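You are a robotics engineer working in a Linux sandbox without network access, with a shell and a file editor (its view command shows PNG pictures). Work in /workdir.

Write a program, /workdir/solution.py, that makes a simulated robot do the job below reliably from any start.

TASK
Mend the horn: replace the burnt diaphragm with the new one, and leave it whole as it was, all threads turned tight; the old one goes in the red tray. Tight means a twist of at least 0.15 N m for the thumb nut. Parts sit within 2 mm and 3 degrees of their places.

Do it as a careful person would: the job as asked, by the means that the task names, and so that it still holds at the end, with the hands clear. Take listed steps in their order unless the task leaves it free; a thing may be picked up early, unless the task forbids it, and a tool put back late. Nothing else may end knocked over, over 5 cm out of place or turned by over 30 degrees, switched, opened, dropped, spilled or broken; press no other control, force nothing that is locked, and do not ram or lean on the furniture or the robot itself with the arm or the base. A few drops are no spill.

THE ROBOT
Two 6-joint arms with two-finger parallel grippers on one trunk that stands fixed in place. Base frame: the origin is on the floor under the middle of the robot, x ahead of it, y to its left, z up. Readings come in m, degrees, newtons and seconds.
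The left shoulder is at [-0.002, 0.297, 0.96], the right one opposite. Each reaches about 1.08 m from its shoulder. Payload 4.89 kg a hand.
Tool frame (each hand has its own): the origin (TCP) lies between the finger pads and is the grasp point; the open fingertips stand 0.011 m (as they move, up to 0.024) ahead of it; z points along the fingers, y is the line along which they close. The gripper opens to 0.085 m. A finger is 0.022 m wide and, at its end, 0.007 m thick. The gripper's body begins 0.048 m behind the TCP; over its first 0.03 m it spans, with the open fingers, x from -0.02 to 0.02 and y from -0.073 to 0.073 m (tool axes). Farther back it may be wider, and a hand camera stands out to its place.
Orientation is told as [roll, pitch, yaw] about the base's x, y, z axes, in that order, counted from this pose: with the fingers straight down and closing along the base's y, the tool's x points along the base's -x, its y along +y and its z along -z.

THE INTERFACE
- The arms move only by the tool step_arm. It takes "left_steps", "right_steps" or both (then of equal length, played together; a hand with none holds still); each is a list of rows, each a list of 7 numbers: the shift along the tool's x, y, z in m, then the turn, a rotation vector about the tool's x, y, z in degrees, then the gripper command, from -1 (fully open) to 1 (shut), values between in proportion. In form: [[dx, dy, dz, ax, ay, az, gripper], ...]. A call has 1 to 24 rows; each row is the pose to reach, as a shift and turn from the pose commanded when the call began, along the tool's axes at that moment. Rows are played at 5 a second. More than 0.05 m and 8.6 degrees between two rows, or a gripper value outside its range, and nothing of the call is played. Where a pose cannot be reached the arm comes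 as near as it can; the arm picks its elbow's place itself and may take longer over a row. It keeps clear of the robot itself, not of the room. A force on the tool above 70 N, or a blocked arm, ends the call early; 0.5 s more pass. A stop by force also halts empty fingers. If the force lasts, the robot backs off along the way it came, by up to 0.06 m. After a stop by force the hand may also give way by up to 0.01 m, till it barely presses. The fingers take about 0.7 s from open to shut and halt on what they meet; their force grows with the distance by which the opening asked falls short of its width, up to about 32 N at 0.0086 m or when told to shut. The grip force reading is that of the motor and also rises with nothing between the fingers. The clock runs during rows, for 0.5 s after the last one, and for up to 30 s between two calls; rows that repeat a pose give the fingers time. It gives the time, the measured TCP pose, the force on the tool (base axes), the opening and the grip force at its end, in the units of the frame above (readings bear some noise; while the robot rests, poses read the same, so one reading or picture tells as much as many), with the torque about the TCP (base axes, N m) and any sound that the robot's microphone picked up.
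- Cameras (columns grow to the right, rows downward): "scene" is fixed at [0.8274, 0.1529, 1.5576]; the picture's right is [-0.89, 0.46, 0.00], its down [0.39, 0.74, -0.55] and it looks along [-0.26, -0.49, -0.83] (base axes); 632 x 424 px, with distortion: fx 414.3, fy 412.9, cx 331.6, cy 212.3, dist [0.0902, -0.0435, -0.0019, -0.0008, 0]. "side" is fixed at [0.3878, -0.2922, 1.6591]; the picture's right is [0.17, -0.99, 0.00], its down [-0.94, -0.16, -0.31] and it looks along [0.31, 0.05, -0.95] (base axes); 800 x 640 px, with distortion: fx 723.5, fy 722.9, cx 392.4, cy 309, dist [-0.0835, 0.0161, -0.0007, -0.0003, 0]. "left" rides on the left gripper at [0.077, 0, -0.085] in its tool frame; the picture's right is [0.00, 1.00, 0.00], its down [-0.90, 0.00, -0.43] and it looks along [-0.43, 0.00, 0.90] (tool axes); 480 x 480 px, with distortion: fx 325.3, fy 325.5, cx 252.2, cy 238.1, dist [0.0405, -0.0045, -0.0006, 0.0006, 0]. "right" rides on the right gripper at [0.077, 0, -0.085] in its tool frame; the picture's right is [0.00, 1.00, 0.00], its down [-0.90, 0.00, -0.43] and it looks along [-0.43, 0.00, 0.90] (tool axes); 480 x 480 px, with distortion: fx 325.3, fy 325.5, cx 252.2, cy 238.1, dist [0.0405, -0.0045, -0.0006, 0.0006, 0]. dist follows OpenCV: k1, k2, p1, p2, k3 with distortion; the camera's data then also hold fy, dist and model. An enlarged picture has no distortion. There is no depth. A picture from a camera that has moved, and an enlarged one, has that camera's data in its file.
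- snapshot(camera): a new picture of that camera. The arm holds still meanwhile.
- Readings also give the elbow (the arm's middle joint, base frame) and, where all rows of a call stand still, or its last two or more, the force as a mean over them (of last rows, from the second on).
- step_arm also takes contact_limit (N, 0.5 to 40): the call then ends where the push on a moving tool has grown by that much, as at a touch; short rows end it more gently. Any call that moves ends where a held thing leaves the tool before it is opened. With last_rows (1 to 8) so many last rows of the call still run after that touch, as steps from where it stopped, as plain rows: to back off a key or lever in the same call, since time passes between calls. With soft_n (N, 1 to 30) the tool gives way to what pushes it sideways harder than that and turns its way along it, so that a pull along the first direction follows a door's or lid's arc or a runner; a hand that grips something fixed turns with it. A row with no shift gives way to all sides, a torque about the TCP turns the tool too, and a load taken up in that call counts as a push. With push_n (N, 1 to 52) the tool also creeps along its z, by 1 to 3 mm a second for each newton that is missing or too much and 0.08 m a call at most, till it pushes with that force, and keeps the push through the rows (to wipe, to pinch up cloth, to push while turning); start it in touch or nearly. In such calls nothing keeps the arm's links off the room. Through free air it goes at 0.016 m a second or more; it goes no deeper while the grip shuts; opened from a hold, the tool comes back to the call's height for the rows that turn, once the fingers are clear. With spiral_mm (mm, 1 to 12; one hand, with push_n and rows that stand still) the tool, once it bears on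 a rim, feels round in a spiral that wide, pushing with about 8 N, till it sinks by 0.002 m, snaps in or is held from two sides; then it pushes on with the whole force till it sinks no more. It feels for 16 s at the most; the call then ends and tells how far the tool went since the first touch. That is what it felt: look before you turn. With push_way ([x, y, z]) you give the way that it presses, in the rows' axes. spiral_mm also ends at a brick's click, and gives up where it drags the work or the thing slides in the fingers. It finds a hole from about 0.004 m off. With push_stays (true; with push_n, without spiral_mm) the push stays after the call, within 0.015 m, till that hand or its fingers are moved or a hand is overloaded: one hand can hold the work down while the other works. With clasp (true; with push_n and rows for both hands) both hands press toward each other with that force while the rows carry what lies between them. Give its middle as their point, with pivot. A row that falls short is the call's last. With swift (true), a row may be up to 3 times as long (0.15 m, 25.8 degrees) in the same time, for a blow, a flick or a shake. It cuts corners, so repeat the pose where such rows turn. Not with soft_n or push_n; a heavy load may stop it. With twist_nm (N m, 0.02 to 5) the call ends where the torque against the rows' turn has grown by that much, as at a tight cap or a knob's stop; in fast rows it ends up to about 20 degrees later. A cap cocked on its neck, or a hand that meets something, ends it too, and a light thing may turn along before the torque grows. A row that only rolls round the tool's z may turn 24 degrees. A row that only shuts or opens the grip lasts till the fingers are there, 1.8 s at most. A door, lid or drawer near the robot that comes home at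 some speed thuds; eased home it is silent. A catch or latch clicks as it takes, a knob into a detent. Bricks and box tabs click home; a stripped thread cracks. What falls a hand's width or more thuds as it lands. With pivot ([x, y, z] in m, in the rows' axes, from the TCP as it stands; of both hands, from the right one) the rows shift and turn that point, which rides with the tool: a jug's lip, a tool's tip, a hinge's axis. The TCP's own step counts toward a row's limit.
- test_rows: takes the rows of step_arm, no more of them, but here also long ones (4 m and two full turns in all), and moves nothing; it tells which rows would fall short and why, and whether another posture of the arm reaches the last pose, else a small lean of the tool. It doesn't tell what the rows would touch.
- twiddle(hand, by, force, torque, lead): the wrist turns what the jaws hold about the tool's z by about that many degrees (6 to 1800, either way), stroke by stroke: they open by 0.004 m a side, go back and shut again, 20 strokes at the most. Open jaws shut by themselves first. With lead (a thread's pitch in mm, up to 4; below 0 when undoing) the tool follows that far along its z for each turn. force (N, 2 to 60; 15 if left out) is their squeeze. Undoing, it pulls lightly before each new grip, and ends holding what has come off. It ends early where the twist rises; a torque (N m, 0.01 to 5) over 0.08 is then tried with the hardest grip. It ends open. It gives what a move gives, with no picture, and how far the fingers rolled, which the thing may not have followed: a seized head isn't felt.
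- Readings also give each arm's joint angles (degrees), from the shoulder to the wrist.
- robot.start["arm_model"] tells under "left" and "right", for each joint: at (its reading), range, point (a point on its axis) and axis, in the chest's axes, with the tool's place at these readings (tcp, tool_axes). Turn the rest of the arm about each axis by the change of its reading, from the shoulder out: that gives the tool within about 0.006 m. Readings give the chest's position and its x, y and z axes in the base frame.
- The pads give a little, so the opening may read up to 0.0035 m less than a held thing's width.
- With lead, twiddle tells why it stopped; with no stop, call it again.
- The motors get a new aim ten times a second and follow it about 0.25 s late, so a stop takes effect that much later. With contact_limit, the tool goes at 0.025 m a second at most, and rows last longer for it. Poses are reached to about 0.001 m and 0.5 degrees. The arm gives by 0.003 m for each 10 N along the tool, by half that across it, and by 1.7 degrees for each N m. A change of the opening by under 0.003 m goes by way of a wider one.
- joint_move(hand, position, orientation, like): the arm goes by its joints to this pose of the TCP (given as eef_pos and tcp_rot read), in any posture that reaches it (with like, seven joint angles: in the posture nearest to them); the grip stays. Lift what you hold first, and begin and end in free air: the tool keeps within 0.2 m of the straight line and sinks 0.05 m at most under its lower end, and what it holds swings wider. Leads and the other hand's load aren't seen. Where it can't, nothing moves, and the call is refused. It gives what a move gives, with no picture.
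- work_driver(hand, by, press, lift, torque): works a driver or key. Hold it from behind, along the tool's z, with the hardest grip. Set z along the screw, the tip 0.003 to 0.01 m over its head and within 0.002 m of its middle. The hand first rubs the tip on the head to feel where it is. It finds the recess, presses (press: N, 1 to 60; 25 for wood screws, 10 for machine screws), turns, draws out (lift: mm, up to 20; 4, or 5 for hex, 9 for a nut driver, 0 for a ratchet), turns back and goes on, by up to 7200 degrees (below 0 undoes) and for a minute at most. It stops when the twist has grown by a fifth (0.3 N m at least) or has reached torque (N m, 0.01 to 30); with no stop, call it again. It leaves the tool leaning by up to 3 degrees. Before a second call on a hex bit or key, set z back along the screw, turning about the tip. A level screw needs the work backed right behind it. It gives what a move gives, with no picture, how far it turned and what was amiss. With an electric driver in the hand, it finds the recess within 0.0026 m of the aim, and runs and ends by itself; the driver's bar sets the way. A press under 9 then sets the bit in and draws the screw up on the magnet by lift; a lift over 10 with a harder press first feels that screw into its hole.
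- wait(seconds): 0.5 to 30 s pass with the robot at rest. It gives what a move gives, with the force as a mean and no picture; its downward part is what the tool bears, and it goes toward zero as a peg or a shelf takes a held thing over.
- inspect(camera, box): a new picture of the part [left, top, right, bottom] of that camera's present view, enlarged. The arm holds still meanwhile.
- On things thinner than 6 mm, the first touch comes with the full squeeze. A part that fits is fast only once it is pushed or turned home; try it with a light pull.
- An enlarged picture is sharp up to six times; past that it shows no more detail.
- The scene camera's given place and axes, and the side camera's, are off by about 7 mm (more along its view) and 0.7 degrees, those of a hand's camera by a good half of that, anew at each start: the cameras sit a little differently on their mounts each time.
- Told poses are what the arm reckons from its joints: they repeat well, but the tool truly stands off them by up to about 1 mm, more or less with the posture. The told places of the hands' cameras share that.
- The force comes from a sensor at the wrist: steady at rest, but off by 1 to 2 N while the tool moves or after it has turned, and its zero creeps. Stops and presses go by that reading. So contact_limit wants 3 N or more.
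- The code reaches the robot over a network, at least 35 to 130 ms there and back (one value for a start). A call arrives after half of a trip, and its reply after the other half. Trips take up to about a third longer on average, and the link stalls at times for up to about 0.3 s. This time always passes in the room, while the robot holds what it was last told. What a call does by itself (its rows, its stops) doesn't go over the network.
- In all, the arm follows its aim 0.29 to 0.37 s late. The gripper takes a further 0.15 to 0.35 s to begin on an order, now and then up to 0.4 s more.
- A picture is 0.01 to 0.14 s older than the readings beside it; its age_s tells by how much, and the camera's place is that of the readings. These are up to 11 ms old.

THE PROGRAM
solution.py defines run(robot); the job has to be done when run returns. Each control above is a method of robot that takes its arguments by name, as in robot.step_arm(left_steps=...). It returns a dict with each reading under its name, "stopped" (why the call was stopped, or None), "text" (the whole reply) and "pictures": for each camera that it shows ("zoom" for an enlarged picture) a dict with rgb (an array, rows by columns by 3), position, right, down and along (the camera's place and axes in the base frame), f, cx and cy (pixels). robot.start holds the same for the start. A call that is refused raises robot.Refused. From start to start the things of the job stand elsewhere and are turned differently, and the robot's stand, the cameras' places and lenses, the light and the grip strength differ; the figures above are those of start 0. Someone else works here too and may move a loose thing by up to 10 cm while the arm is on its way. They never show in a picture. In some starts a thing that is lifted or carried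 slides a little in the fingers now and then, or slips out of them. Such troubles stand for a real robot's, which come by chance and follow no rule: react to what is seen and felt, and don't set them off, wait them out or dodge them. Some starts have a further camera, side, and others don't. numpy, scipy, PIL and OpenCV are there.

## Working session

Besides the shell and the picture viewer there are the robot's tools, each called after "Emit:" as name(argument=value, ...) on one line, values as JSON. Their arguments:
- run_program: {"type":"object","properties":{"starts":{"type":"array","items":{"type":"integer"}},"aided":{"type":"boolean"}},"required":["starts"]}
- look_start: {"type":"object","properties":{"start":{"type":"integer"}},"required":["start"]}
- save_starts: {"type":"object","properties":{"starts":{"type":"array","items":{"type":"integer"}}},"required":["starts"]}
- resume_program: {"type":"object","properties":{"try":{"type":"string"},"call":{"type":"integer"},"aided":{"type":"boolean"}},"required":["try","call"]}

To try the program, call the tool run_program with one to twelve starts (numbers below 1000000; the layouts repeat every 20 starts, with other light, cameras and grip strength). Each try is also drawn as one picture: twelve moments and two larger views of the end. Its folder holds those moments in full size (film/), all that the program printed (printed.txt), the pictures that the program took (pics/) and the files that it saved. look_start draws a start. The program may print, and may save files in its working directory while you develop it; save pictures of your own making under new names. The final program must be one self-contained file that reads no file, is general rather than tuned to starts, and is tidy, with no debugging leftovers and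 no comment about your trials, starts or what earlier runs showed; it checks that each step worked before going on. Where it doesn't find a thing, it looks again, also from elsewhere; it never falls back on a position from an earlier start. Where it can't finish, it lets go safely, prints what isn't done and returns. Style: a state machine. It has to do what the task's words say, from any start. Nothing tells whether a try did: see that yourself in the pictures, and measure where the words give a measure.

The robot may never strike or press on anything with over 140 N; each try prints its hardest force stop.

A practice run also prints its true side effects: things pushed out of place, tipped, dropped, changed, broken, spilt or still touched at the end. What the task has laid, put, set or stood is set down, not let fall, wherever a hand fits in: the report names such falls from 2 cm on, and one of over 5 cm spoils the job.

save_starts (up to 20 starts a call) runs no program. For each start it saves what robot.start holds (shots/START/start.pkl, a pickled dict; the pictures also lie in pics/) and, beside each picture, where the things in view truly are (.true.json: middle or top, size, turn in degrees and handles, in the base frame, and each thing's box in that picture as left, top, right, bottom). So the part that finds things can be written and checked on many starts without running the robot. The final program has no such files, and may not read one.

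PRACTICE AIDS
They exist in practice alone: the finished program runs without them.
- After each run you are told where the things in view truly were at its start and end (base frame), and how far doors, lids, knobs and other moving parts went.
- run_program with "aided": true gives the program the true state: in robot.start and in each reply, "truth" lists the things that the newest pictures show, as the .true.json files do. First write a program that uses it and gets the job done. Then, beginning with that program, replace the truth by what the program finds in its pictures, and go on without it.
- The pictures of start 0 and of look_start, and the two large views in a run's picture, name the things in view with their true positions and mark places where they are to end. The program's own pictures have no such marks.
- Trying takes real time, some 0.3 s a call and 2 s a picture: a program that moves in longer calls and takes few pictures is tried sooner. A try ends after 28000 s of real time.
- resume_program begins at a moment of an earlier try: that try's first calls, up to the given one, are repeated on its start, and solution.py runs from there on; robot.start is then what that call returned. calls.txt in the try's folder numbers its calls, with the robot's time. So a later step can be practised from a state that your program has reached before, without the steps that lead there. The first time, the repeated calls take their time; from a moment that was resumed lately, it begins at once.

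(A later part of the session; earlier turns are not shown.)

```bash
cd /workdir; cat dev/part_head.py dev/part_arm.py dev/part_bench.py
```

```text
"""Mends the horn driver: nuts off, cover off, burnt diaphragm to the tray, new one in, cover on, nuts tight.

One arm does the work, guided by its own hand camera; the other arm is parked.
Poses are in metres and degrees in the base frame; the parts' drawings are in millimetres.
"""
import functools
import itertools
from collections import Counter, namedtuple

import cv2
import numpy as np
from scipy.optimize import least_squares
from scipy.spatial import cKDTree
from scipy.spatial.transform import Rotation

MM = 0.001
UP = np.array([0.0, 0.0, 1.0])
FINGERS_DOWN = np.diag([-1.0, 1.0, -1.0])


class Setback(Exception):
    """A step did not work and has to be taken up again."""


# ---------------------------------------------------------------- geometry

def turn(vector):
    return Rotation.from_rotvec(np.asarray(vector, float), degrees=True).as_matrix()


def turn_z(angle):
    return turn([0.0, 0.0, angle])


def turn_vector(matrix):
    return Rotation.from_matrix(matrix).as_rotvec(degrees=True)


def wrap(angle, period=360.0):
    return (angle + period / 2) % period - period / 2


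def bearing(vector):
    return float(np.degrees(np.arctan2(vector[1], vector[0])))


def heading(angle):
    return turn_z(angle)[:, 0]


def gap(a, b):
    """Level distance between two points."""
    return float(np.hypot(a[0] - b[0], a[1] - b[1]))


def swing_to(axis):
    """The shortest turn that takes the vertical to this axis."""
    normal = np.cross(UP, axis)
    size = np.linalg.norm(normal)
    return normal / size * np.degrees(np.arctan2(size, axis[2])) if size > 1e-9 else np.array([0.0, 180.0 * (axis[2] < 0), 0.0])


def axes_along(axis):
    """Axes with z along this one and y level."""
    return turn(swing_to(axis)) @ turn_z(bearing(axis))


def directions(spacing, widest=180.0):
    """Directions about this many degrees apart, from straight up to the widest tilt."""
    return np.array([np.sin(np.radians(tilt)) * heading(angle) + np.cos(np.radians(tilt)) * UP
                     for tilt in np.arange(0, widest + 1e-6, spacing)
                     for angle in np.linspace(0, 360, max(1, round(360 / spacing * np.sin(np.radians(tilt)))), endpoint=False)])


class Pose:
    """A place p with axes R (columns); a @ b takes b from a's axes to the outer frame."""

    def __init__(self, p, R=np.eye(3)):
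        self.p, self.R = np.array(p, float), np.array(R, float)

    def __matmul__(self, other):
        return Pose(self.p + self.R @ other.p, self.R @ other.R)

    def inverse(self):
        return Pose(-self.R.T @ self.p, self.R.T)

    def apply(self, points):
        return np.asarray(points) @ self.R.T + self.p

    def shifted(self, vector):
        return Pose(self.p + vector, self.R)

    def raised(self, height):
        return self.shifted(height * UP)

    def backed(self, distance):
        return self.shifted(-distance * self.R[:, 2])

    def turned(self, matrix, pivot):
        return Pose(pivot + matrix @ (self.p - pivot), matrix @ self.R)

    def angle_to(self, other):
        return float(np.linalg.norm(turn_vector(other.R @ self.R.T)))

    @property
    def tilt(self):
        return float(np.degrees(np.arccos(np.clip(self.R[2, 2], -1, 1))))

    @property
    def yaw(self):
        return bearing((turn(swing_to(self.R[:, 2])).T @ self.R)[:, 0])


def fingertip(opening):
    """How far the fingertips stand ahead of the TCP at this opening."""
    link = 0.057
    return 0.011 + link * (np.sqrt(1 - (opening / 2 / link - 0.1) ** 2) - 0.766)


# ---------------------------------------------------------------- one arm

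def hand_balls(opening):
    """Balls (x, y, z, radius) that fill the fingers, the gripper and its camera, in the tool's axes."""
    tip, half = fingertip(opening) / MM, opening / 2 / MM
    finger = [(x, half + y, tip - 0.5, 0.5) for x in (-10.5, 10.5) for y in (0.5, 6.5)]
    finger += [(x, half + 3.5, tip - back, 3.6) for x in (-7.4, 0, 7.4) for back in range(4, 38, 6)]
    finger += [(x, half + y, tip - back, radius) for x in (-5, 5) for y, back, radius in ((8, 40, 10), (14, 55, 15), (19, 49, 14))]
    body = [(0, y, -68, 25) for y in range(-52, 53, 26)] + [(0, 0, z, 48) for z in (-115, -150, -185)]
    fittings = [(-45, y, z, 19) for y in (-11, 11) for z in (-82, -103)] + [(55, 0, -105, 20), (80, 0, -92, 29)]
    return np.array([(x, side * y, z, radius) for x, y, z, radius in finger for side in (1, -1)] + body + fittings) * MM


class Arm:
    """Moves one arm, keeps track of its commanded pose, and takes its hand camera's pictures."""

    FULL_OPENING = 0.085
    MAX_ROWS = 24
    ROLL_RANGE = 158.0
    LINKS, SIDE_STEP, WRIST, HAND, JOINT_RADIUS = 0.805, 0.127, 0.1, 0.242, 0.075

    def __init__(self, robot, side):
        self.robot, self.side = robot, side
        self.reply = robot.start
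        self.base = np.array(robot.start["chest position"]) + robot.start["arm_model"][side]["point"][0]
        self.outboard = 1 if side == "left" else -1
        self.aim = self.pose
        self.asked_opening = self.opening
        self.mount = np.zeros(6)
        self.lens = robot.start["pictures"][side]
        self.camera_in_hand = self.pose.inverse() @ View(self.lens).told

    def reading(self, name):
        return self.reply[f"{self.side}_{name}"]

    @property
    def pose(self):
        return Pose(self.reading("eef_pos"), Rotation.from_euler("xyz", self.reading("tcp_rot"), degrees=True).as_matrix() @ FINGERS_DOWN)

    @property
    def opening(self):
        return self.reading("grip_width")

    def distance(self, point):
        return gap(point, self.base)

    def easy_yaw(self, point):
        """The hand's yaw over this point with the wrist in the middle of its range."""
        return bearing(point - self.base) + self.outboard * np.degrees(np.arcsin(min(1.0, self.SIDE_STEP / self.distance(point))))

    def wrist(self, pose):
        """The middles of the wrist's three joints, from the hand back to the forearm."""
        last = pose.p - self.HAND * pose.R[:, 2]
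        left = heading(self.easy_yaw(last) + 90)
        ahead = np.cross(pose.R[:, 2], left)
        middle = last - self.WRIST * ahead / np.linalg.norm(ahead)
        return np.array([last, middle, middle + self.outboard * self.SIDE_STEP * left])

    def reaches(self, pose):
        return np.linalg.norm(self.wrist(pose)[2] - self.base) < self.LINKS

    def can_take(self, pose):
        """Whether the arm is neither stretched nor folded in this pose, and its wrist has roll to spare."""
        last, middle, first = self.wrist(pose)
        x, y, _ = (middle - last) @ pose.R
        return 0.3 < np.linalg.norm(first - self.base) < self.LINKS and max(abs(bearing([x, y])), abs(self.roll_at(pose))) < self.ROLL_RANGE

    def balls(self, pose, opening):
        """Middles and radii of balls that fill the hand and the wrist in this pose."""
        hand = hand_balls(round(opening, 4))
        return np.vstack([pose.apply(hand[:, :3]), self.wrist(pose)]), np.r_[hand[:, 3], [self.JOINT_RADIUS] * 3]

    def facing(self, point, offset, roll=0.0, lean=0.0):
        """The pose that has the point at this offset in the tool's axes, leaning outward no more than the reach asks."""
        easy = self.easy_yaw(point)
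        for more in range(0, 31, 2):
            axes = turn(heading(easy - 90) * (lean + more)) @ turn_z(easy + roll) @ FINGERS_DOWN
            pose = Pose(point - axes @ offset, axes)
            if self.reaches(pose):
                break
        return self.within_reach(pose)

    def within_reach(self, pose):
        """This pose, drawn in toward the shoulder as far as needed."""
        inward = -heading(bearing(pose.p - self.base))
        return next((p for p in (pose.shifted(k * 0.005 * inward) for k in range(100)) if self.reaches(p)), pose)

    def send(self, poses, openings=None, **limits):
        """Plays up to 24 poses; tells whether the call was stopped."""
        openings = openings or [self.asked_opening] * len(poses)
        back = self.aim.inverse()
        rows = [[*(back @ pose).p, *turn_vector((back @ pose).R), np.clip(1 - 2 * opening / self.FULL_OPENING, -1, 1)]
                for pose, opening in zip(poses, openings)]
        self.reply = self.robot.step_arm(**{f"{self.side}_steps": np.round(rows, 6).tolist()}, **limits)
        self.asked_opening = openings[-1]
        stop = self.reply["stopped"]
        if "out of reach" in self.reply["text"]:
            note(self.reply["text"].split("\n")[-1])  # DEV
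            self.aim = self.pose
            raise Setback("the arm fell short of a pose")
        if stop and "asked" not in stop:
            self.aim = self.pose
            raise Setback(stop)
        self.aim = self.nearest_on([self.aim, *poses]) if stop else poses[-1]
        if "push_n" in limits:
            self.aim = Pose(self.pose.p, self.aim.R)
        return bool(stop)

    def nearest_on(self, path):
        """The pose along a path that is nearest to the measured one."""
        measured = self.pose
        poses = [Pose(a.p + share * (b.p - a.p), turn(share * turn_vector(b.R @ a.R.T)) @ a.R)
                 for a, b in zip(path, path[1:]) for share in np.linspace(0, 1, 11)]
        return min(poses, key=lambda q: np.sum(((q.p - measured.p) / MM) ** 2) + measured.angle_to(q) ** 2)

    def play(self, poses, **limits):
        return any(self.send(poses[i:i + self.MAX_ROWS], **limits) for i in range(0, len(poses), self.MAX_ROWS))

    def line(self, first, goal, step):
        """Poses along the straight line to the goal, the wrist rolling the way that its range allows."""
        def split(pose):
            upright = Pose(pose.p, pose.R @ FINGERS_DOWN)
            easy = self.easy_yaw(pose.p)
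            return np.r_[pose.p, swing_to(upright.R[:, 2]), easy + wrap(upright.yaw - easy)]

        start, change = split(first), split(goal) - split(first)
        count = max(np.linalg.norm(change[:3]) / step, (np.linalg.norm(change[3:6]) + abs(change[6])) / 8.0, 1)
        stations = start + np.linspace(0, 1, int(np.ceil(count)) + 1)[1:, None] * change
        return [Pose(s[:3], turn(s[3:6]) @ turn_z(s[6]) @ FINGERS_DOWN) for s in stations]

    def move(self, goal, opening=None, step=0.035):
        """A move through free air; what is measured at its end corrects the tracked aim."""
        if opening is not None:
            self.asked_opening = opening
        far = np.linalg.norm(goal.p - self.aim.p) > 0.003
        self.play(self.line(self.aim, goal, step) + [goal])
        if far:
            measured = self.pose
            self.aim = Pose((self.aim.p + measured.p) / 2, turn(turn_vector(measured.R @ self.aim.R.T) / 2) @ self.aim.R)

    def feel(self, goal, step=0.001, force=4.0):
        """Moves toward the goal; tells whether it touched something on the way."""
        return self.play(self.line(self.aim, goal, step), contact_limit=force)

    def at_level(self, pose, level):
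        """This pose, raised to the level if it is below it."""
        return self.within_reach(pose.raised(level - pose.p[2])) if pose.p[2] < level - 0.003 else pose

    def is_near(self, goal):
        return gap(goal.p, self.aim.p) < 0.012 and self.aim.angle_to(goal) < 10

    def travel(self, goal, level, opening=None):
        """Up to the level, across, and down to the goal."""
        if not self.is_near(goal):
            if self.at_level(self.aim, level) is not self.aim:
                self.move(self.at_level(self.aim, level))
            if self.at_level(goal, level) is not goal:
                self.move(self.at_level(goal, level), opening)
        self.move(goal, opening)

    def grip(self, opening):
        self.send([self.aim] * 3, [opening] * 3)

    def revolution(self, angle, rise, pivot=None):
        """Poses that turn the hand about an upright axis, anticlockwise from above, rising as they go."""
        upright = self.aim.R[2, 2] < -np.cos(np.radians(1.0))
        axis = -self.aim.R[:, 2] if upright else UP
        pivot = self.aim.p if pivot is None else pivot
        shares = np.linspace(0, 1, int(np.ceil(abs(angle) / (23.0 if upright else 8.0))) + 1)[1:]
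        return [self.aim.turned(turn(axis * angle * share), pivot).raised(rise * share) for share in shares]

    def twist_at(self, roll, rise=0.0):
        """Rolls the wrist to this angle; gives the reading of the torque about the vertical there."""
        self.play(self.revolution(roll - self.roll, rise) or [self.aim])
        return self.reading("ft_torque")[2]

    def roll_at(self, pose):
        """The hand's yaw counted from the middle of the wrist's range."""
        return wrap(Pose(pose.p, pose.R @ FINGERS_DOWN).yaw - self.easy_yaw(pose.p))

    @property
    def roll(self):
        return self.roll_at(self.aim)

    def view(self, picture):
        return View(picture, self.mount, self.pose, self.opening)

    def snapshot(self):
        return self.view(self.robot.snapshot(camera=self.side)["pictures"][self.side])

    def close_up(self, points, margin):
        """An enlarged picture of these points and a margin (mm) round them."""
        view = View(self.lens)
        view.told = self.pose @ self.camera_in_hand
        view.set_mount(self.mount)
        pixels, size = view.project(points), view.rgb.shape[0]
        half = np.ptp(pixels, axis=0).max() / 2 + margin * view.scale(points).max()
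        half = float(np.clip(half, size / 12, size / 2))
        middle = np.clip((pixels.min(0) + pixels.max(0)) / 2, half, size - half)
        box = [int(v) for v in (*(middle - half), *(middle + half))]
        return self.view(self.robot.inspect(camera=self.side, box=box)["pictures"]["zoom"])


# ---------------------------------------------------------------- things on the bench

# A kind of part. outline, holes: its rims from above; body: from any side; width, waist, depth (mm): the fingers close on
# that width at that height of it and reach so far past; room (mm): the bare bench that it wants round it;
# rock (degrees): how far it may lean when it is let go on its foot or head.
Kind = namedtuple("Kind", "outline holes body width waist depth room rock")
NUT_KIND = Kind(NUT, None, NUT_ALL_ROUND, 23.4, 26, 6.5, 55, 4)
COVER_KIND = Kind(COVER_BODY, COVER_HOLES, COVER_ALL_ROUND, 56, 12, 5, 82, 10)
DIAPHRAGM_KIND = Kind(DIAPHRAGM, None, DIAPHRAGM_ALL_ROUND, 46, 10, 3.2, 70, 40)

# A pose of the hand with the width between its fingers, and how awkward it is.
Grip = namedtuple("Grip", "cost hand width")

SPREAD = 0.014
MOST_LEAN, MOST_LEAN_ON_CAMERA = 62.0, 46.0
REGRIP_COST = 100.0


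class Part:
    """A loose part, and where it was last seen; lost means that this is no more than a guess."""

    def __init__(self, name, kind, colour, sizes, either_side_up=False):
        self.name, self.kind, self.colour = name, kind, colour
        self.either_side_up = either_side_up
        self.drawing = kind.outline + kind.holes if kind.holes else kind.outline
        self.body, self.patches = kind.body, blot(colour, *sizes)
        self.skin = skin(kind.body.solids)
        self.width, self.room = kind.width * MM, kind.room * MM
        self.pose, self.lost, self.in_hand = None, False, None
        self.failed_grips = []

    def lay_over(self, view, guess, ranges, spread, frame, turn_reach=20):
        """Scans for the part's round outline and fits it, then the turn of its holes; gives the pose and the share on edges."""
        outline = self.kind.outline
        pose, share = fit([view], outline, scan(view, outline, guess, ranges, frame), [*spread, 0], frame)
        if self.kind.holes is None:
            return pose, share
        pose = scan(view, self.kind.holes + Shape(outline.rims[-1:], outline.solids), pose, {5: (turn_reach, 0.3)}, pose.R)
        return fit([view], self.drawing, pose, [*spread, 1], frame)

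    def hand_for(self, pose, axes, aside=0.0, depth=None, waist=None, width=None):
        """The hand's pose with these axes that has the part's waist on the pads, aside of their middle line (mm)."""
        waist, depth = self.kind.waist if waist is None else waist, self.kind.depth if depth is None else depth
        on_pads = np.array([aside * MM, 0, fingertip(width or self.width) - depth * MM])
        return Pose(pose.apply(waist * MM * UP) - axes @ on_pads, axes)

    def askew(self, angle):
        """How far the part is from the right way up when it is turned over by this angle."""
        return wrap(angle, 180.0 if self.either_side_up else 360.0)

    def holds(self):
        """Across its axis at any pitch of the hand, or by its two ends: the hand's turn, the regrips that it asks, waist and width."""
        band, length = self.body.solids[0], 2 * self.body.middle[2]
        for pitch in np.arange(-15, 16, 7.5) if self.kind is COVER_KIND else np.arange(-180, 180, 7.5):
            askew = self.askew(pitch)
            regrips = int(askew != 0) + (not -MOST_LEAN_ON_CAMERA < askew < MOST_LEAN) + (abs(askew) > 140)
            waist = self.kind.waist if abs(pitch) <= 90 else band.foot + band.top - self.kind.waist
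            yield [0, pitch, 0], regrips, waist, self.width
        if self.kind is not COVER_KIND:
            yield from (([roll, 0, 0], 2.3, length / 2 / MM, length) for roll in (90, -90))

    def grips(self, pose):
        """Ways to grip the part where it lies."""
        flat = self.kind is COVER_KIND
        spins = [spin + half for spin in (-30, -15, 0, 15, 30) for half in (0, 180)] if flat else range(0, 360, 15)
        for vector, regrips, waist, width in self.holds():
            turned = FINGERS_DOWN @ turn(vector)
            later_lean = 0.9 * abs(self.askew(vector[1])) * (regrips == 1)
            for axes in ((pose.R if flat else axes_along(pose.R[:, 2])) @ turn_z(spin) @ turned for spin in spins):
                lean, slope = np.degrees([np.arccos(np.clip(-axes[2, 2], -1, 1)), np.arcsin(min(1.0, abs(axes[2, 1])))])
                if lean < MOST_LEAN and slope < 40:
                    for aside, depth in itertools.product([0] if flat else [0, 7, -7], [self.kind.depth, 2]):
                        hand = self.hand_for(pose, axes, aside, depth, waist, width)
                        tried = sum(hand.angle_to(other) < 25 and gap(hand.p, other.p) < 0.02 for other in self.failed_grips)
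                        cost = REGRIP_COST * regrips + 0.6 * max(lean, later_lean) + slope
                        yield Grip(cost + 2 * abs(aside) + 25 * (depth == 2) + 70 * tried, hand, width)

    def placings(self, spot, yaws, width):
        """Ways to lay the held part on a spot: standing if its grip allows, else on its side, else on its head."""
        axis = self.in_hand.R[:, 2]
        fingertips = hand_balls(round(width, 4))[:8, :3]
        for lean in wrap(np.degrees(np.arctan2(axis[0], -axis[2])) + np.arange(0, 360, 7.5)):
            hand = Pose(np.zeros(3), FINGERS_DOWN @ turn([0, lean, 0]))
            held = hand @ self.in_hand
            rock = abs(wrap(held.tilt, 90))
            if abs(lean) < MOST_LEAN and rock < (4 if 45 < held.tilt < 135 else self.kind.rock):
                lowest = min(held.apply(self.body.points)[:, 2].min(), hand.apply(fingertips)[:, 2].min() - 0.0025)
                hand = hand.shifted([*-held.apply(self.body.middle)[:2], -lowest])
                cost = 1.5 * REGRIP_COST * round(abs(self.askew(held.tilt)) / 90) + 5 * rock + 0.6 * abs(lean)
                yield from (Grip(cost, Pose(spot, turn_z(yaw)) @ hand, width) for yaw in yaws)


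class BenchMap:
    """Where the bench was bare when last seen, and where it has never been."""

    STEP = 0.004
    TALLEST = 0.27

    def __init__(self, centre):
        self.points = level_grid(centre, 0.6, self.STEP)
        self.seen, self.bare, self.ever_bare = (np.zeros(self.points.shape[:2], bool) for _ in range(3))

    def update(self, view):
        seen = view.shows(self.points)
        bare = green(view.sample(view.project(self.points))) | ~seen
        bare = cv2.morphologyEx(bare.astype(np.uint8), cv2.MORPH_CLOSE, np.ones((3, 3))) > 0
        self.bare[seen] = bare[seen]
        self.seen |= seen
        self.ever_bare |= self.bare

    def distances(self, point):
        return np.linalg.norm((self.points - point)[..., :2], axis=-1)

    def at(self, layer, point):
        return layer.flat[self.distances(point).argmin()]

    def occupy(self, point, radius):
        self.bare[self.distances(point) < radius] = False

    def depth_in(self, mask):
        return cv2.distanceTransform(mask.astype(np.uint8), cv2.DIST_L2, 5) * self.STEP

    def large_parts(self, mask, area):
        mask = cv2.morphologyEx(mask.astype(np.uint8), cv2.MORPH_OPEN, np.ones((3, 3)))
        _, labels, stats, _ = cv2.connectedComponentsWithStats(mask)
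        return (stats[labels, cv2.CC_STAT_AREA] * self.STEP ** 2 > area) & (mask > 0)

    def top(self):
        """The bench's top, as far as it has been seen."""
        cells = cv2.findNonZero(self.large_parts(self.ever_bare, 0.01).astype(np.uint8))
        top = np.zeros(self.bare.shape, np.uint8)
        return top > 0 if cells is None else cv2.fillConvexPoly(top, cv2.convexHull(cells), 1) > 0

    def foreign(self, known):
        """Large things on the bench, other than those at the known places; they may be tall."""
        unexplained = np.all([self.distances(point) > 0.105 for point in known], axis=0)
        return self.large_parts(self.top() & self.seen & ~self.ever_bare & unexplained, 0.004)

    def towers(self, mask):
        """Points that fill the space over these cells."""
        feet = self.points[::3, ::3][cv2.dilate(mask.astype(np.uint8), np.ones((3, 3)))[::3, ::3] > 0]
        return np.concatenate([feet + height * UP for height in np.arange(0.01, self.TALLEST + 0.01, 0.02)])


def tray_walls():
    ticks = np.linspace(-0.5, 0.5, 41)
    ring = [(a, b) for t in ticks for side in (-0.5, 0.5) for a, b in ((t, side), (side, t))]
    return np.array([(a, b, share) for a, b in ring for share in np.linspace(0.2, 1, 6)]) * TRAY_SIZE


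class Obstacles:
    """The bench's level and points on the things that stand on it."""

    def __init__(self, points, level):
        self.tree, self.level = cKDTree(points), level

    def clearance(self, middles, radii):
        distances = np.minimum(self.tree.query(middles, distance_upper_bound=0.12)[0], middles[:, 2] - self.level)
        return float((distances - radii).min())
```

```bash
cd /workdir; sed -n 1,400p dev/part_job.py
```

```text
# ---------------------------------------------------------------- the job

class Job:
    CARRY_HEIGHTS = (0.16, 0.2, 0.26, 0.33)
    SURVEY_HEIGHT = 0.32
    HOVER = 0.045
    ENOUGH_EDGES = 0.6
    TIGHT, AIMED_TWIST = 0.17, 0.23

    def __init__(self, robot):
        self.robot = robot
        self.arms = [Arm(robot, "left"), Arm(robot, "right")]
        self.arm = None
        self.bench = BENCH_GUESS
        self.map = None
        self.horn, self.tray = None, None
        self.horn_skin, self.tray_skin = skin(HORN_SOLIDS), tray_walls()
        self.nuts = [Part(f"thumb nut {k + 1}", NUT_KIND, polished_brass, (8, 26)) for k in range(2)]
        self.cover = Part("back cover", COVER_KIND, blue, (36, 60))
        self.old = Part("burnt diaphragm", DIAPHRAGM_KIND, burnt, (14, 30), either_side_up=True)
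        self.new = Part("new diaphragm", DIAPHRAGM_KIND, steel, (14, 30))
        self.parts = [*self.nuts, self.cover, self.old, self.new]
        self.mounted = {self.cover, self.old, *self.nuts}
        self.held, self.grip_width = None, 0.0

    # ---- where things are

    def on_bench(self, point):
        return np.array([point[0], point[1], self.bench])

    def seat_of(self, part):
        """Where a part belongs on the horn."""
        if part in self.nuts:
            return self.horn @ Pose(np.array([STUDS[self.nuts.index(part)], 0, COVER_TOP]) * MM)
        return self.horn.raised((PLATE_TOP if part is self.cover else RECESS_FLOOR) * MM)

    def other_parts(self, part):
        """The other parts whose places are known, each with its pose."""
        return [(other, self.seat_of(other) if other in self.mounted else other.pose) for other in self.parts
                if other not in (part, self.held) and (other in self.mounted or other.pose and not other.lost)]

    def foreign(self):
        return self.map.foreign([pose.p for pose in (self.horn, self.tray) if pose])

    def obstacles(self, part):
        """Everything but this part."""
        points = [self.horn.apply(self.horn_skin), self.map.towers(self.foreign())]
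        points += [pose.apply(other.skin) for other, pose in self.other_parts(part)]
        points += [self.tray.apply(self.tray_skin)] if self.tray else []
        return Obstacles(np.concatenate(points), self.bench)

    def across_studs(self):
        """The hand's yaw that closes the fingers across the line of the studs."""
        easy = self.arm.easy_yaw(self.horn.p)
        return easy + wrap(self.horn.yaw - easy, 180)

    # ---- moving

    def travel(self, goal, opening=None):
        """Goes to the goal by way of the lowest level at which the hand and its load pass clear of everything."""
        def clearance(pose):
            middles, radii = self.arm.balls(pose, opening or self.arm.opening)
            load = (pose @ self.held.in_hand).apply(self.held.body.points[::3]) if self.held else np.zeros((0, 3))
            return around.clearance(np.vstack([middles, load]), np.r_[radii, np.zeros(len(load))])

        levels = self.bench + np.array(self.CARRY_HEIGHTS)
        level = levels[0]
        if self.map and not self.arm.is_near(goal):
            around = self.obstacles(self.held)
            wanted = min(0.008, clearance(self.arm.aim), clearance(goal))
            for level in levels:
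                way = self.arm.line(self.arm.at_level(self.arm.aim, level), self.arm.at_level(goal, level), 0.02)
                if all(clearance(pose) >= wanted - MM for pose in way):
                    break
            if level > levels[0]: note("   LEVEL", level - self.bench, wanted)  # DEV
        self.arm.travel(goal, level, opening)

    def easiest(self, grips, around, suits=lambda grip: True):
        """The least awkward of these grips that the arm can take with the hand clear of the obstacles, or None."""
        def clearance(pose, opening):
            return around.clearance(*self.arm.balls(pose, opening))

        best = None
        for cost, hand, width in sorted((grip._replace(cost=grip.cost + 0.1 * abs(self.arm.roll_at(grip.hand))) for grip in grips),
                                        key=lambda grip: grip.cost):
            if best and cost >= best.cost:
                break
            if not self.arm.can_take(hand) or clearance(hand, width) < MM:
                continue
            if not all(clearance(hand.backed(back), width + SPREAD) > MM for back in np.arange(0, self.HOVER, 0.01)):
                continue
            cost += 5 * max(0.0, 9 - clearance(hand.raised(0.008), width + SPREAD) / MM)
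            if (best is None or cost < best.cost) and self.arm.can_take(hand.backed(self.HOVER)) and suits(Grip(cost, hand, width)):
                best = Grip(cost, hand, width)
        return best

    # ---- looking

    def with_blockers(self, view):
        if self.held:
            view.blockers.append((self.arm.pose @ self.held.in_hand, self.held.body.hull(2.5)))
        return view

    def snapshot(self):
        view = self.with_blockers(self.arm.snapshot())
        if self.map:
            self.map.update(view)
        return view

    def close_up(self, shape, pose, margin=9):
        return self.arm.close_up(pose.apply(shape.points), margin)

    def stand_over(self, point, offset):
        self.travel(self.arm.facing(self.on_bench(point), offset), None if self.held else Arm.FULL_OPENING)

    def overlook(self, point, height):
        """A picture from above with the point well in view."""
        self.stand_over(point, (0.02, 0, height))
        return self.snapshot()

    def outlooks(self):
        """Places round the horn from which to look over the bench."""
        easy = self.arm.easy_yaw(self.horn.p)
        return [self.horn.p + reach * heading(easy + angle) for reach, angle in ((0.22, 100), (0.1, 180), (0.22, -100))]

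    def fixed_views(self):
        for camera in ("scene", "side"):
            if camera in self.robot.start["pictures"]:
                yield View(self.robot.snapshot(camera=camera)["pictures"][camera])

    def is_open_bench(self, point):
        return self.map.at(self.map.top() & ~self.foreign(), point)

    def overviews(self, patches, last):
        """Ever wider looks for a thing, each with its middle: at its last place, all round, where the fixed cameras see it."""
        def places():
            if last is not None:
                yield last.p
            yield from self.outlooks()
            yield from (point for point, _ in best_hints(self.fixed_views(), patches, self.horn.p, 0.6)[:3])

        for place in places():
            if self.arm.distance(place) < 1.1:
                yield self.overlook(place, self.SURVEY_HEIGHT), self.on_bench(place)

    def sightings(self, patches, last):
        for view, place in self.overviews(patches, last):
            yield from (point for point, _ in rough_search(view, patches, place, 0.25, 0.35)[:2])

    def without_others(self, view, part):
        """The view, set to disregard what the horn hides and what could be taken for the part."""
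        view.blockers.append((self.horn, HORN_SOLIDS[1:2]))
        view.lookalikes += [(pose, other.body.hull(3)) for other, pose in self.other_parts(part) if other.kind is part.kind]
        return view

    def hiding_places(self, part):
        """Places, each with a reach, where a part that has been moved or has fallen may lie; likeliest first."""
        on_horn = (self.horn.raised(0.085).p, 0.06)
        from_horn = gap(part.pose.p, self.horn.p) if part.pose else np.inf
        if from_horn < 0.06:
            yield on_horn
        for count, (view, place) in enumerate(self.overviews(part.patches, part.pose)):
            hints = rough_search(self.without_others(view, part), part.patches, place, 0.28, 0.2)
            hints = sorted(hints, key=lambda hint: gap(hint[0], place) - 0.3 * hint[1])
            yield from ((point + 0.02 * UP, 0.03) for point, _ in hints if self.is_open_bench(point))
            if count == 0 and part.pose:
                yield place + 0.02 * UP, 0.05
            if count == 0 and from_horn < 0.2:
                yield on_horn
                yield from ((self.horn.p + 0.075 * heading(angle) + 0.02 * UP, 0.05) for angle in range(0, 360, 72))

    def locate(self, part):
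        """Finds a loose part wherever and however it lies, from three sides and well above everything."""
        part.lost, tried, yaw = True, [], part.pose.yaw if part.pose else 0.0
        offsets = [(0.03, 0.15), (-0.12, 0.0), (0.03, -0.15)]
        for centre, reach in self.hiding_places(part):
            if any(np.linalg.norm(centre - other) < 0.015 for other in tried):
                continue
            tried.append(centre)
            views = []
            for offset in offsets:
                self.stand_over(centre, (*offset, self.SURVEY_HEIGHT))
                views.append(self.without_others(self.arm.close_up(centre[None], (reach + part.body.radius + 0.012) / MM), part))
            offsets.reverse()
            pose = any_pose(views, part.body, part.colour, centre, reach, self.bench)
            dev_views(self, part, views, centre, reach, pose, 0.0)  # DEV
            if borne_out(views, part.body, part.colour, pose):
                if pose.tilt < 7 and abs(pose.p[2] - self.bench) < 0.003:
                    pose = Pose(self.on_bench(pose.p))
                part.pose, part.lost = pose @ Pose(np.zeros(3), turn_z(yaw - pose.yaw)), False
                self.snapshot()
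                return
        raise Setback(f"the {part.name} was not found")

    def measure(self, part, guess):
        """Brings the pose of a part that is right side up near the guess up to date; tells whether it is there."""
        view, loose = self.close_up(part.drawing, guess), 2.0 * (guess.tilt > 0.1)
        pose, share = part.lay_over(view, guess, {0: (7, 0.5), 1: (7, 0.5)}, [2, 2, 0.2 + loose / 2, loose, loose], guess.R, 90)
        note("   measure", part.name, pose, share, view=view, draw=[(part.drawing, pose)])  # DEV
        if share > self.ENOUGH_EDGES:
            part.pose, part.lost = pose, False
        return share > self.ENOUGH_EDGES

    def horn_shapes(self):
        """The horn's round body and its two studs or nuts, as it now is."""
        body = HORN_CLOSED if self.cover in self.mounted else PLATE
        first, second = (NUT.moved(x, COVER_TOP) if nut in self.mounted else STUD.moved(x, 0) for nut, x in zip(self.nuts, STUDS))
        return body, first + second

    def measure_horn(self, yaw_reach):
        """Brings the horn's pose up to date from a close-up; gives the view, or None if it isn't there."""
        body, posts = self.horn_shapes()
        view = self.with_blockers(self.close_up(body + posts, self.horn))
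        pose, share = fit([view], body, scan(view, body, self.horn, {0: (7, 0.7), 1: (7, 0.7)}), [2, 2, 0.2, 0, 0, 0])
        pose = scan(view, posts, pose, {5: (yaw_reach, 0.4)})
        pose, _ = fit([view], body + posts, pose, [1, 1, 0.2, 0, 0, 1])
        _, post_share = fit([view], posts, pose, [0.5, 0.5, 0, 0, 0, 0.5])
        note("   horn", pose, share, post_share, view=view, draw=[(body + posts, pose)])  # DEV
        if share < self.ENOUGH_EDGES or post_share < 0.25:
            return None
        self.horn = Pose(self.on_bench(pose.p), pose.R)
        return view

    def look_at_horn(self, viewpoint, opening=None):
        """Measures the horn from viewpoint(), a pose that goes with the horn's; searches for it if it has been moved."""
        self.travel(viewpoint(), opening)
        view = self.measure_horn(8)
        if view:
            return view
        last = self.horn
        for point in itertools.chain([last.p], self.sightings(HORN_PATCHES, last)):
            self.horn = Pose(point, last.R)
            self.stand_over(point, (0.04, 0, 0.25))
            if self.measure_horn(90):
                self.travel(viewpoint(), opening)
                return self.measure_horn(8) or self.with_blockers(self.close_up(PLATE, self.horn))
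            self.horn = last
        raise Setback("the horn was not found")

    def measure_nut(self, nut):
        """The pose of a nut on its stud, at whatever height it has been turned to; None if it isn't there."""
        seat = self.seat_of(nut)
        view = self.close_up(NUT, seat.raised(0.003))
        pose = scan(view, NUT, seat.raised(0.003), {0: (3, 0.5), 1: (3, 0.5), 2: (4, 1)})
        pose, share = fit([view], NUT, pose, [1, 1, 2, 0, 0, 0])
        note("   nut on stud", pose, share, "off seat", np.round((pose.p - seat.p) / MM, 2), view=view, draw=[(NUT, pose)])  # DEV
        return pose if share > self.ENOUGH_EDGES and gap(pose.p, seat.p) < 0.004 else None

    def find_tray(self):
        for guess in itertools.chain([self.tray.p] if self.tray else [], self.sightings(TRAY_PATCHES, self.tray)):
            self.stand_over(guess, (0.03, 0, 0.18))
            tray = tray_outline(self.snapshot(), guess)
            note("   tray", tray)  # DEV
            if tray:
                self.tray = tray
                return
        raise Setback("the red tray was not found")

    # ---- taking hold

    def upright_grip(self, part, pose, yaw):
        return Grip(0.0, part.hand_for(pose, turn_z(yaw) @ FINGERS_DOWN), part.width)

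    def close_on(self, part, grip):
        """Brings the open fingers round a part and shuts them."""
        self.grip_width = grip.width
        self.arm.move(grip.hand.backed(0.03), grip.width + SPREAD)
        if self.arm.feel(grip.hand, step=0.004, force=5):
            note("   MET", (grip.hand.inverse() @ self.arm.pose).p / MM, self.arm.reply["text"].replace("\n", " | ")[:700])  # DEV
            self.arm.move(grip.hand.backed(self.HOVER))
            raise Setback(f"the fingers met something beside the {part.name}")
        self.arm.grip(0.0)
        if abs(self.arm.opening - grip.width) > 0.0035:
            note("   opening", self.arm.opening / MM)  # DEV
            self.let_go()
            raise Setback(f"the fingers missed the {part.name}")
        part.in_hand = grip.hand.inverse() @ part.pose

    def lift(self, part, height):
        """Takes up the gripped part; tells whether it came free."""
        start, mounted = self.arm.aim, self.mounted
        self.held, self.mounted = part, mounted - {part}
        if self.arm.feel(start.raised(height), step=0.002, force=8):
            self.held, self.mounted = None, mounted
            self.arm.move(start)
            return False
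        self.check_hold()
        return True

    def still_holds(self):
        return abs(self.arm.opening - self.grip_width) < 0.004

    def check_hold(self):
        if not self.still_holds():
            raise Setback(f"the {self.held.name} has left the fingers")

    def let_go(self):
        """Opens the fingers and draws them back."""
        if self.held:
            self.held.pose, self.held.lost, self.held = self.arm.pose @ self.held.in_hand, True, None
        self.arm.grip(self.grip_width + SPREAD)
        self.arm.move(self.arm.within_reach(self.arm.aim.backed(self.HOVER)), step=0.015)

    def take_stock(self):
        """Notes if the held part has left the fingers, and frees fingers that are shut with no load."""
        if not self.still_holds() if self.held else self.arm and self.arm.asked_opening == 0:
            note("   LOST", self.held and self.held.name, "at", self.arm.pose, self.arm.opening / MM)  # DEV
            self.let_go()

    def hover_over(self, part):
        """Chooses a grip on a loose part and takes the open hand there, short of it."""
        grip = self.easiest(part.grips(part.pose), self.obstacles(part))
        if grip is None:
            raise Setback(f"the hand cannot get at the {part.name}")
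        note("   grip", part.name, part.pose, "cost", grip.cost, grip.hand, "in hand", grip.hand.inverse() @ part.pose, grip.width / MM)  # DEV
        self.travel(grip.hand.backed(self.HOVER), grip.width + SPREAD)
        return grip

    def look_closely(self, part):
        if part.pose.tilt > 40:
            return False
        self.hover_over(part)
        return self.measure(part, part.pose)

    def check_off_stud(self, part):
        """A nut that has fallen back onto its stud may have caught the thread, and counts as mounted."""
        if part in self.nuts and part.pose.tilt < 10 and gap(part.pose.p, self.seat_of(part).p) < 0.004:
            self.mounted.add(part)
            raise Setback(f"the {part.name} sits on its stud")

    def pick(self, part):
        """Takes up a loose part, however it lies."""
        try:
            if part.pose is None or part.lost or not self.look_closely(part):
                self.locate(part)
                self.look_closely(part)
            self.check_off_stud(part)
            grip = self.hover_over(part)
            part.failed_grips.append(grip.hand)
            self.close_on(part, grip)
            if not self.lift(part, 0.024 if part.pose.p[2] > self.bench + 0.04 else 0.012):
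                raise Setback(f"the {part.name} does not come free")
            part.failed_grips.clear()
        except Setback:
            part.lost = True
            raise

    def holds_straight(self, limit):
        return -self.held.in_hand.R[2, 2] > np.cos(np.radians(limit))

    def fetch(self, part):
        """Gets a part into the hand, upright along the fingers, laying it down and gripping it anew as often as that takes."""
        for _ in range(6):
            if self.held is None:
                self.pick(part)
            if self.holds_straight(5):
                return
            self.put_down(part)
        raise Setback(f"the {part.name} cannot be set upright")

    def measure_hold(self):
        """Finds how the held part now sits between the fingers; tells whether it could be made out."""
        self.check_hold()
        part, tool = self.held, self.arm.pose
        expected = tool @ part.in_hand
        view = self.close_up(part.drawing, expected)
        pose, share = part.lay_over(view, expected, {0: (3, 0.4), 1: (1.2, 0.4)}, [1, 1, 0.2, 0, 0], tool.R)
        slid, slid_share = part.lay_over(view, expected, {0: (10, 0.6), 2: (8, 2), 4: (20, 4)}, [3, 1, 3, 0.3, 5], tool.R)
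        note("   hold", part.name, "expected", part.in_hand, "tight", tool.inverse() @ pose, share, "free", tool.inverse() @ slid, slid_share)  # DEV
        if share < self.ENOUGH_EDGES or share < slid_share - 0.08:
            pose, share = slid, slid_share
            note("   SLID")  # DEV
        note("      ", view=view, draw=[(part.drawing, pose)])  # DEV
        if share > self.ENOUGH_EDGES:
            part.in_hand = tool.inverse() @ pose
        return share > self.ENOUGH_EDGES

    # ---- setting down

    def holding_at(self, point, yaw):
        """The hand's pose that stands the held part upright on this point."""
        axes = turn_z(yaw) @ FINGERS_DOWN
        axes = turn(swing_to(axes @ self.held.in_hand.R[:, 2])).T @ axes
        return Pose(point - axes @ self.held.in_hand.p, axes)

    def touch_down(self, goal, above):
        """Lowers the hand from above the goal until it bears on something; gives the height left."""
        self.arm.move(goal.raised(above), step=0.015)
        self.check_hold()
        self.arm.feel(goal.raised(-0.005), step=0.0012)
        left = self.arm.pose.p[2] - goal.p[2]
        note("   touch", round(left / MM, 1), "xy off", np.round((self.arm.pose.p - goal.p)[:2] / MM, 1), self.arm.reading("ft_force"))  # DEV
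        return left

    def feed_in(self, goal, depth, play):
        """Feeds the held part down into its seat, trying round about if it lands on the rim; tells whether it went in."""
        for offset in [np.zeros(3)] + [play * heading(angle) for angle in (0, 180, 90, 270)]:
            left = self.touch_down(goal.shifted(offset), depth + 0.004)
            for _ in range(3):
                if 0.0015 < left < depth - 0.0012:
```

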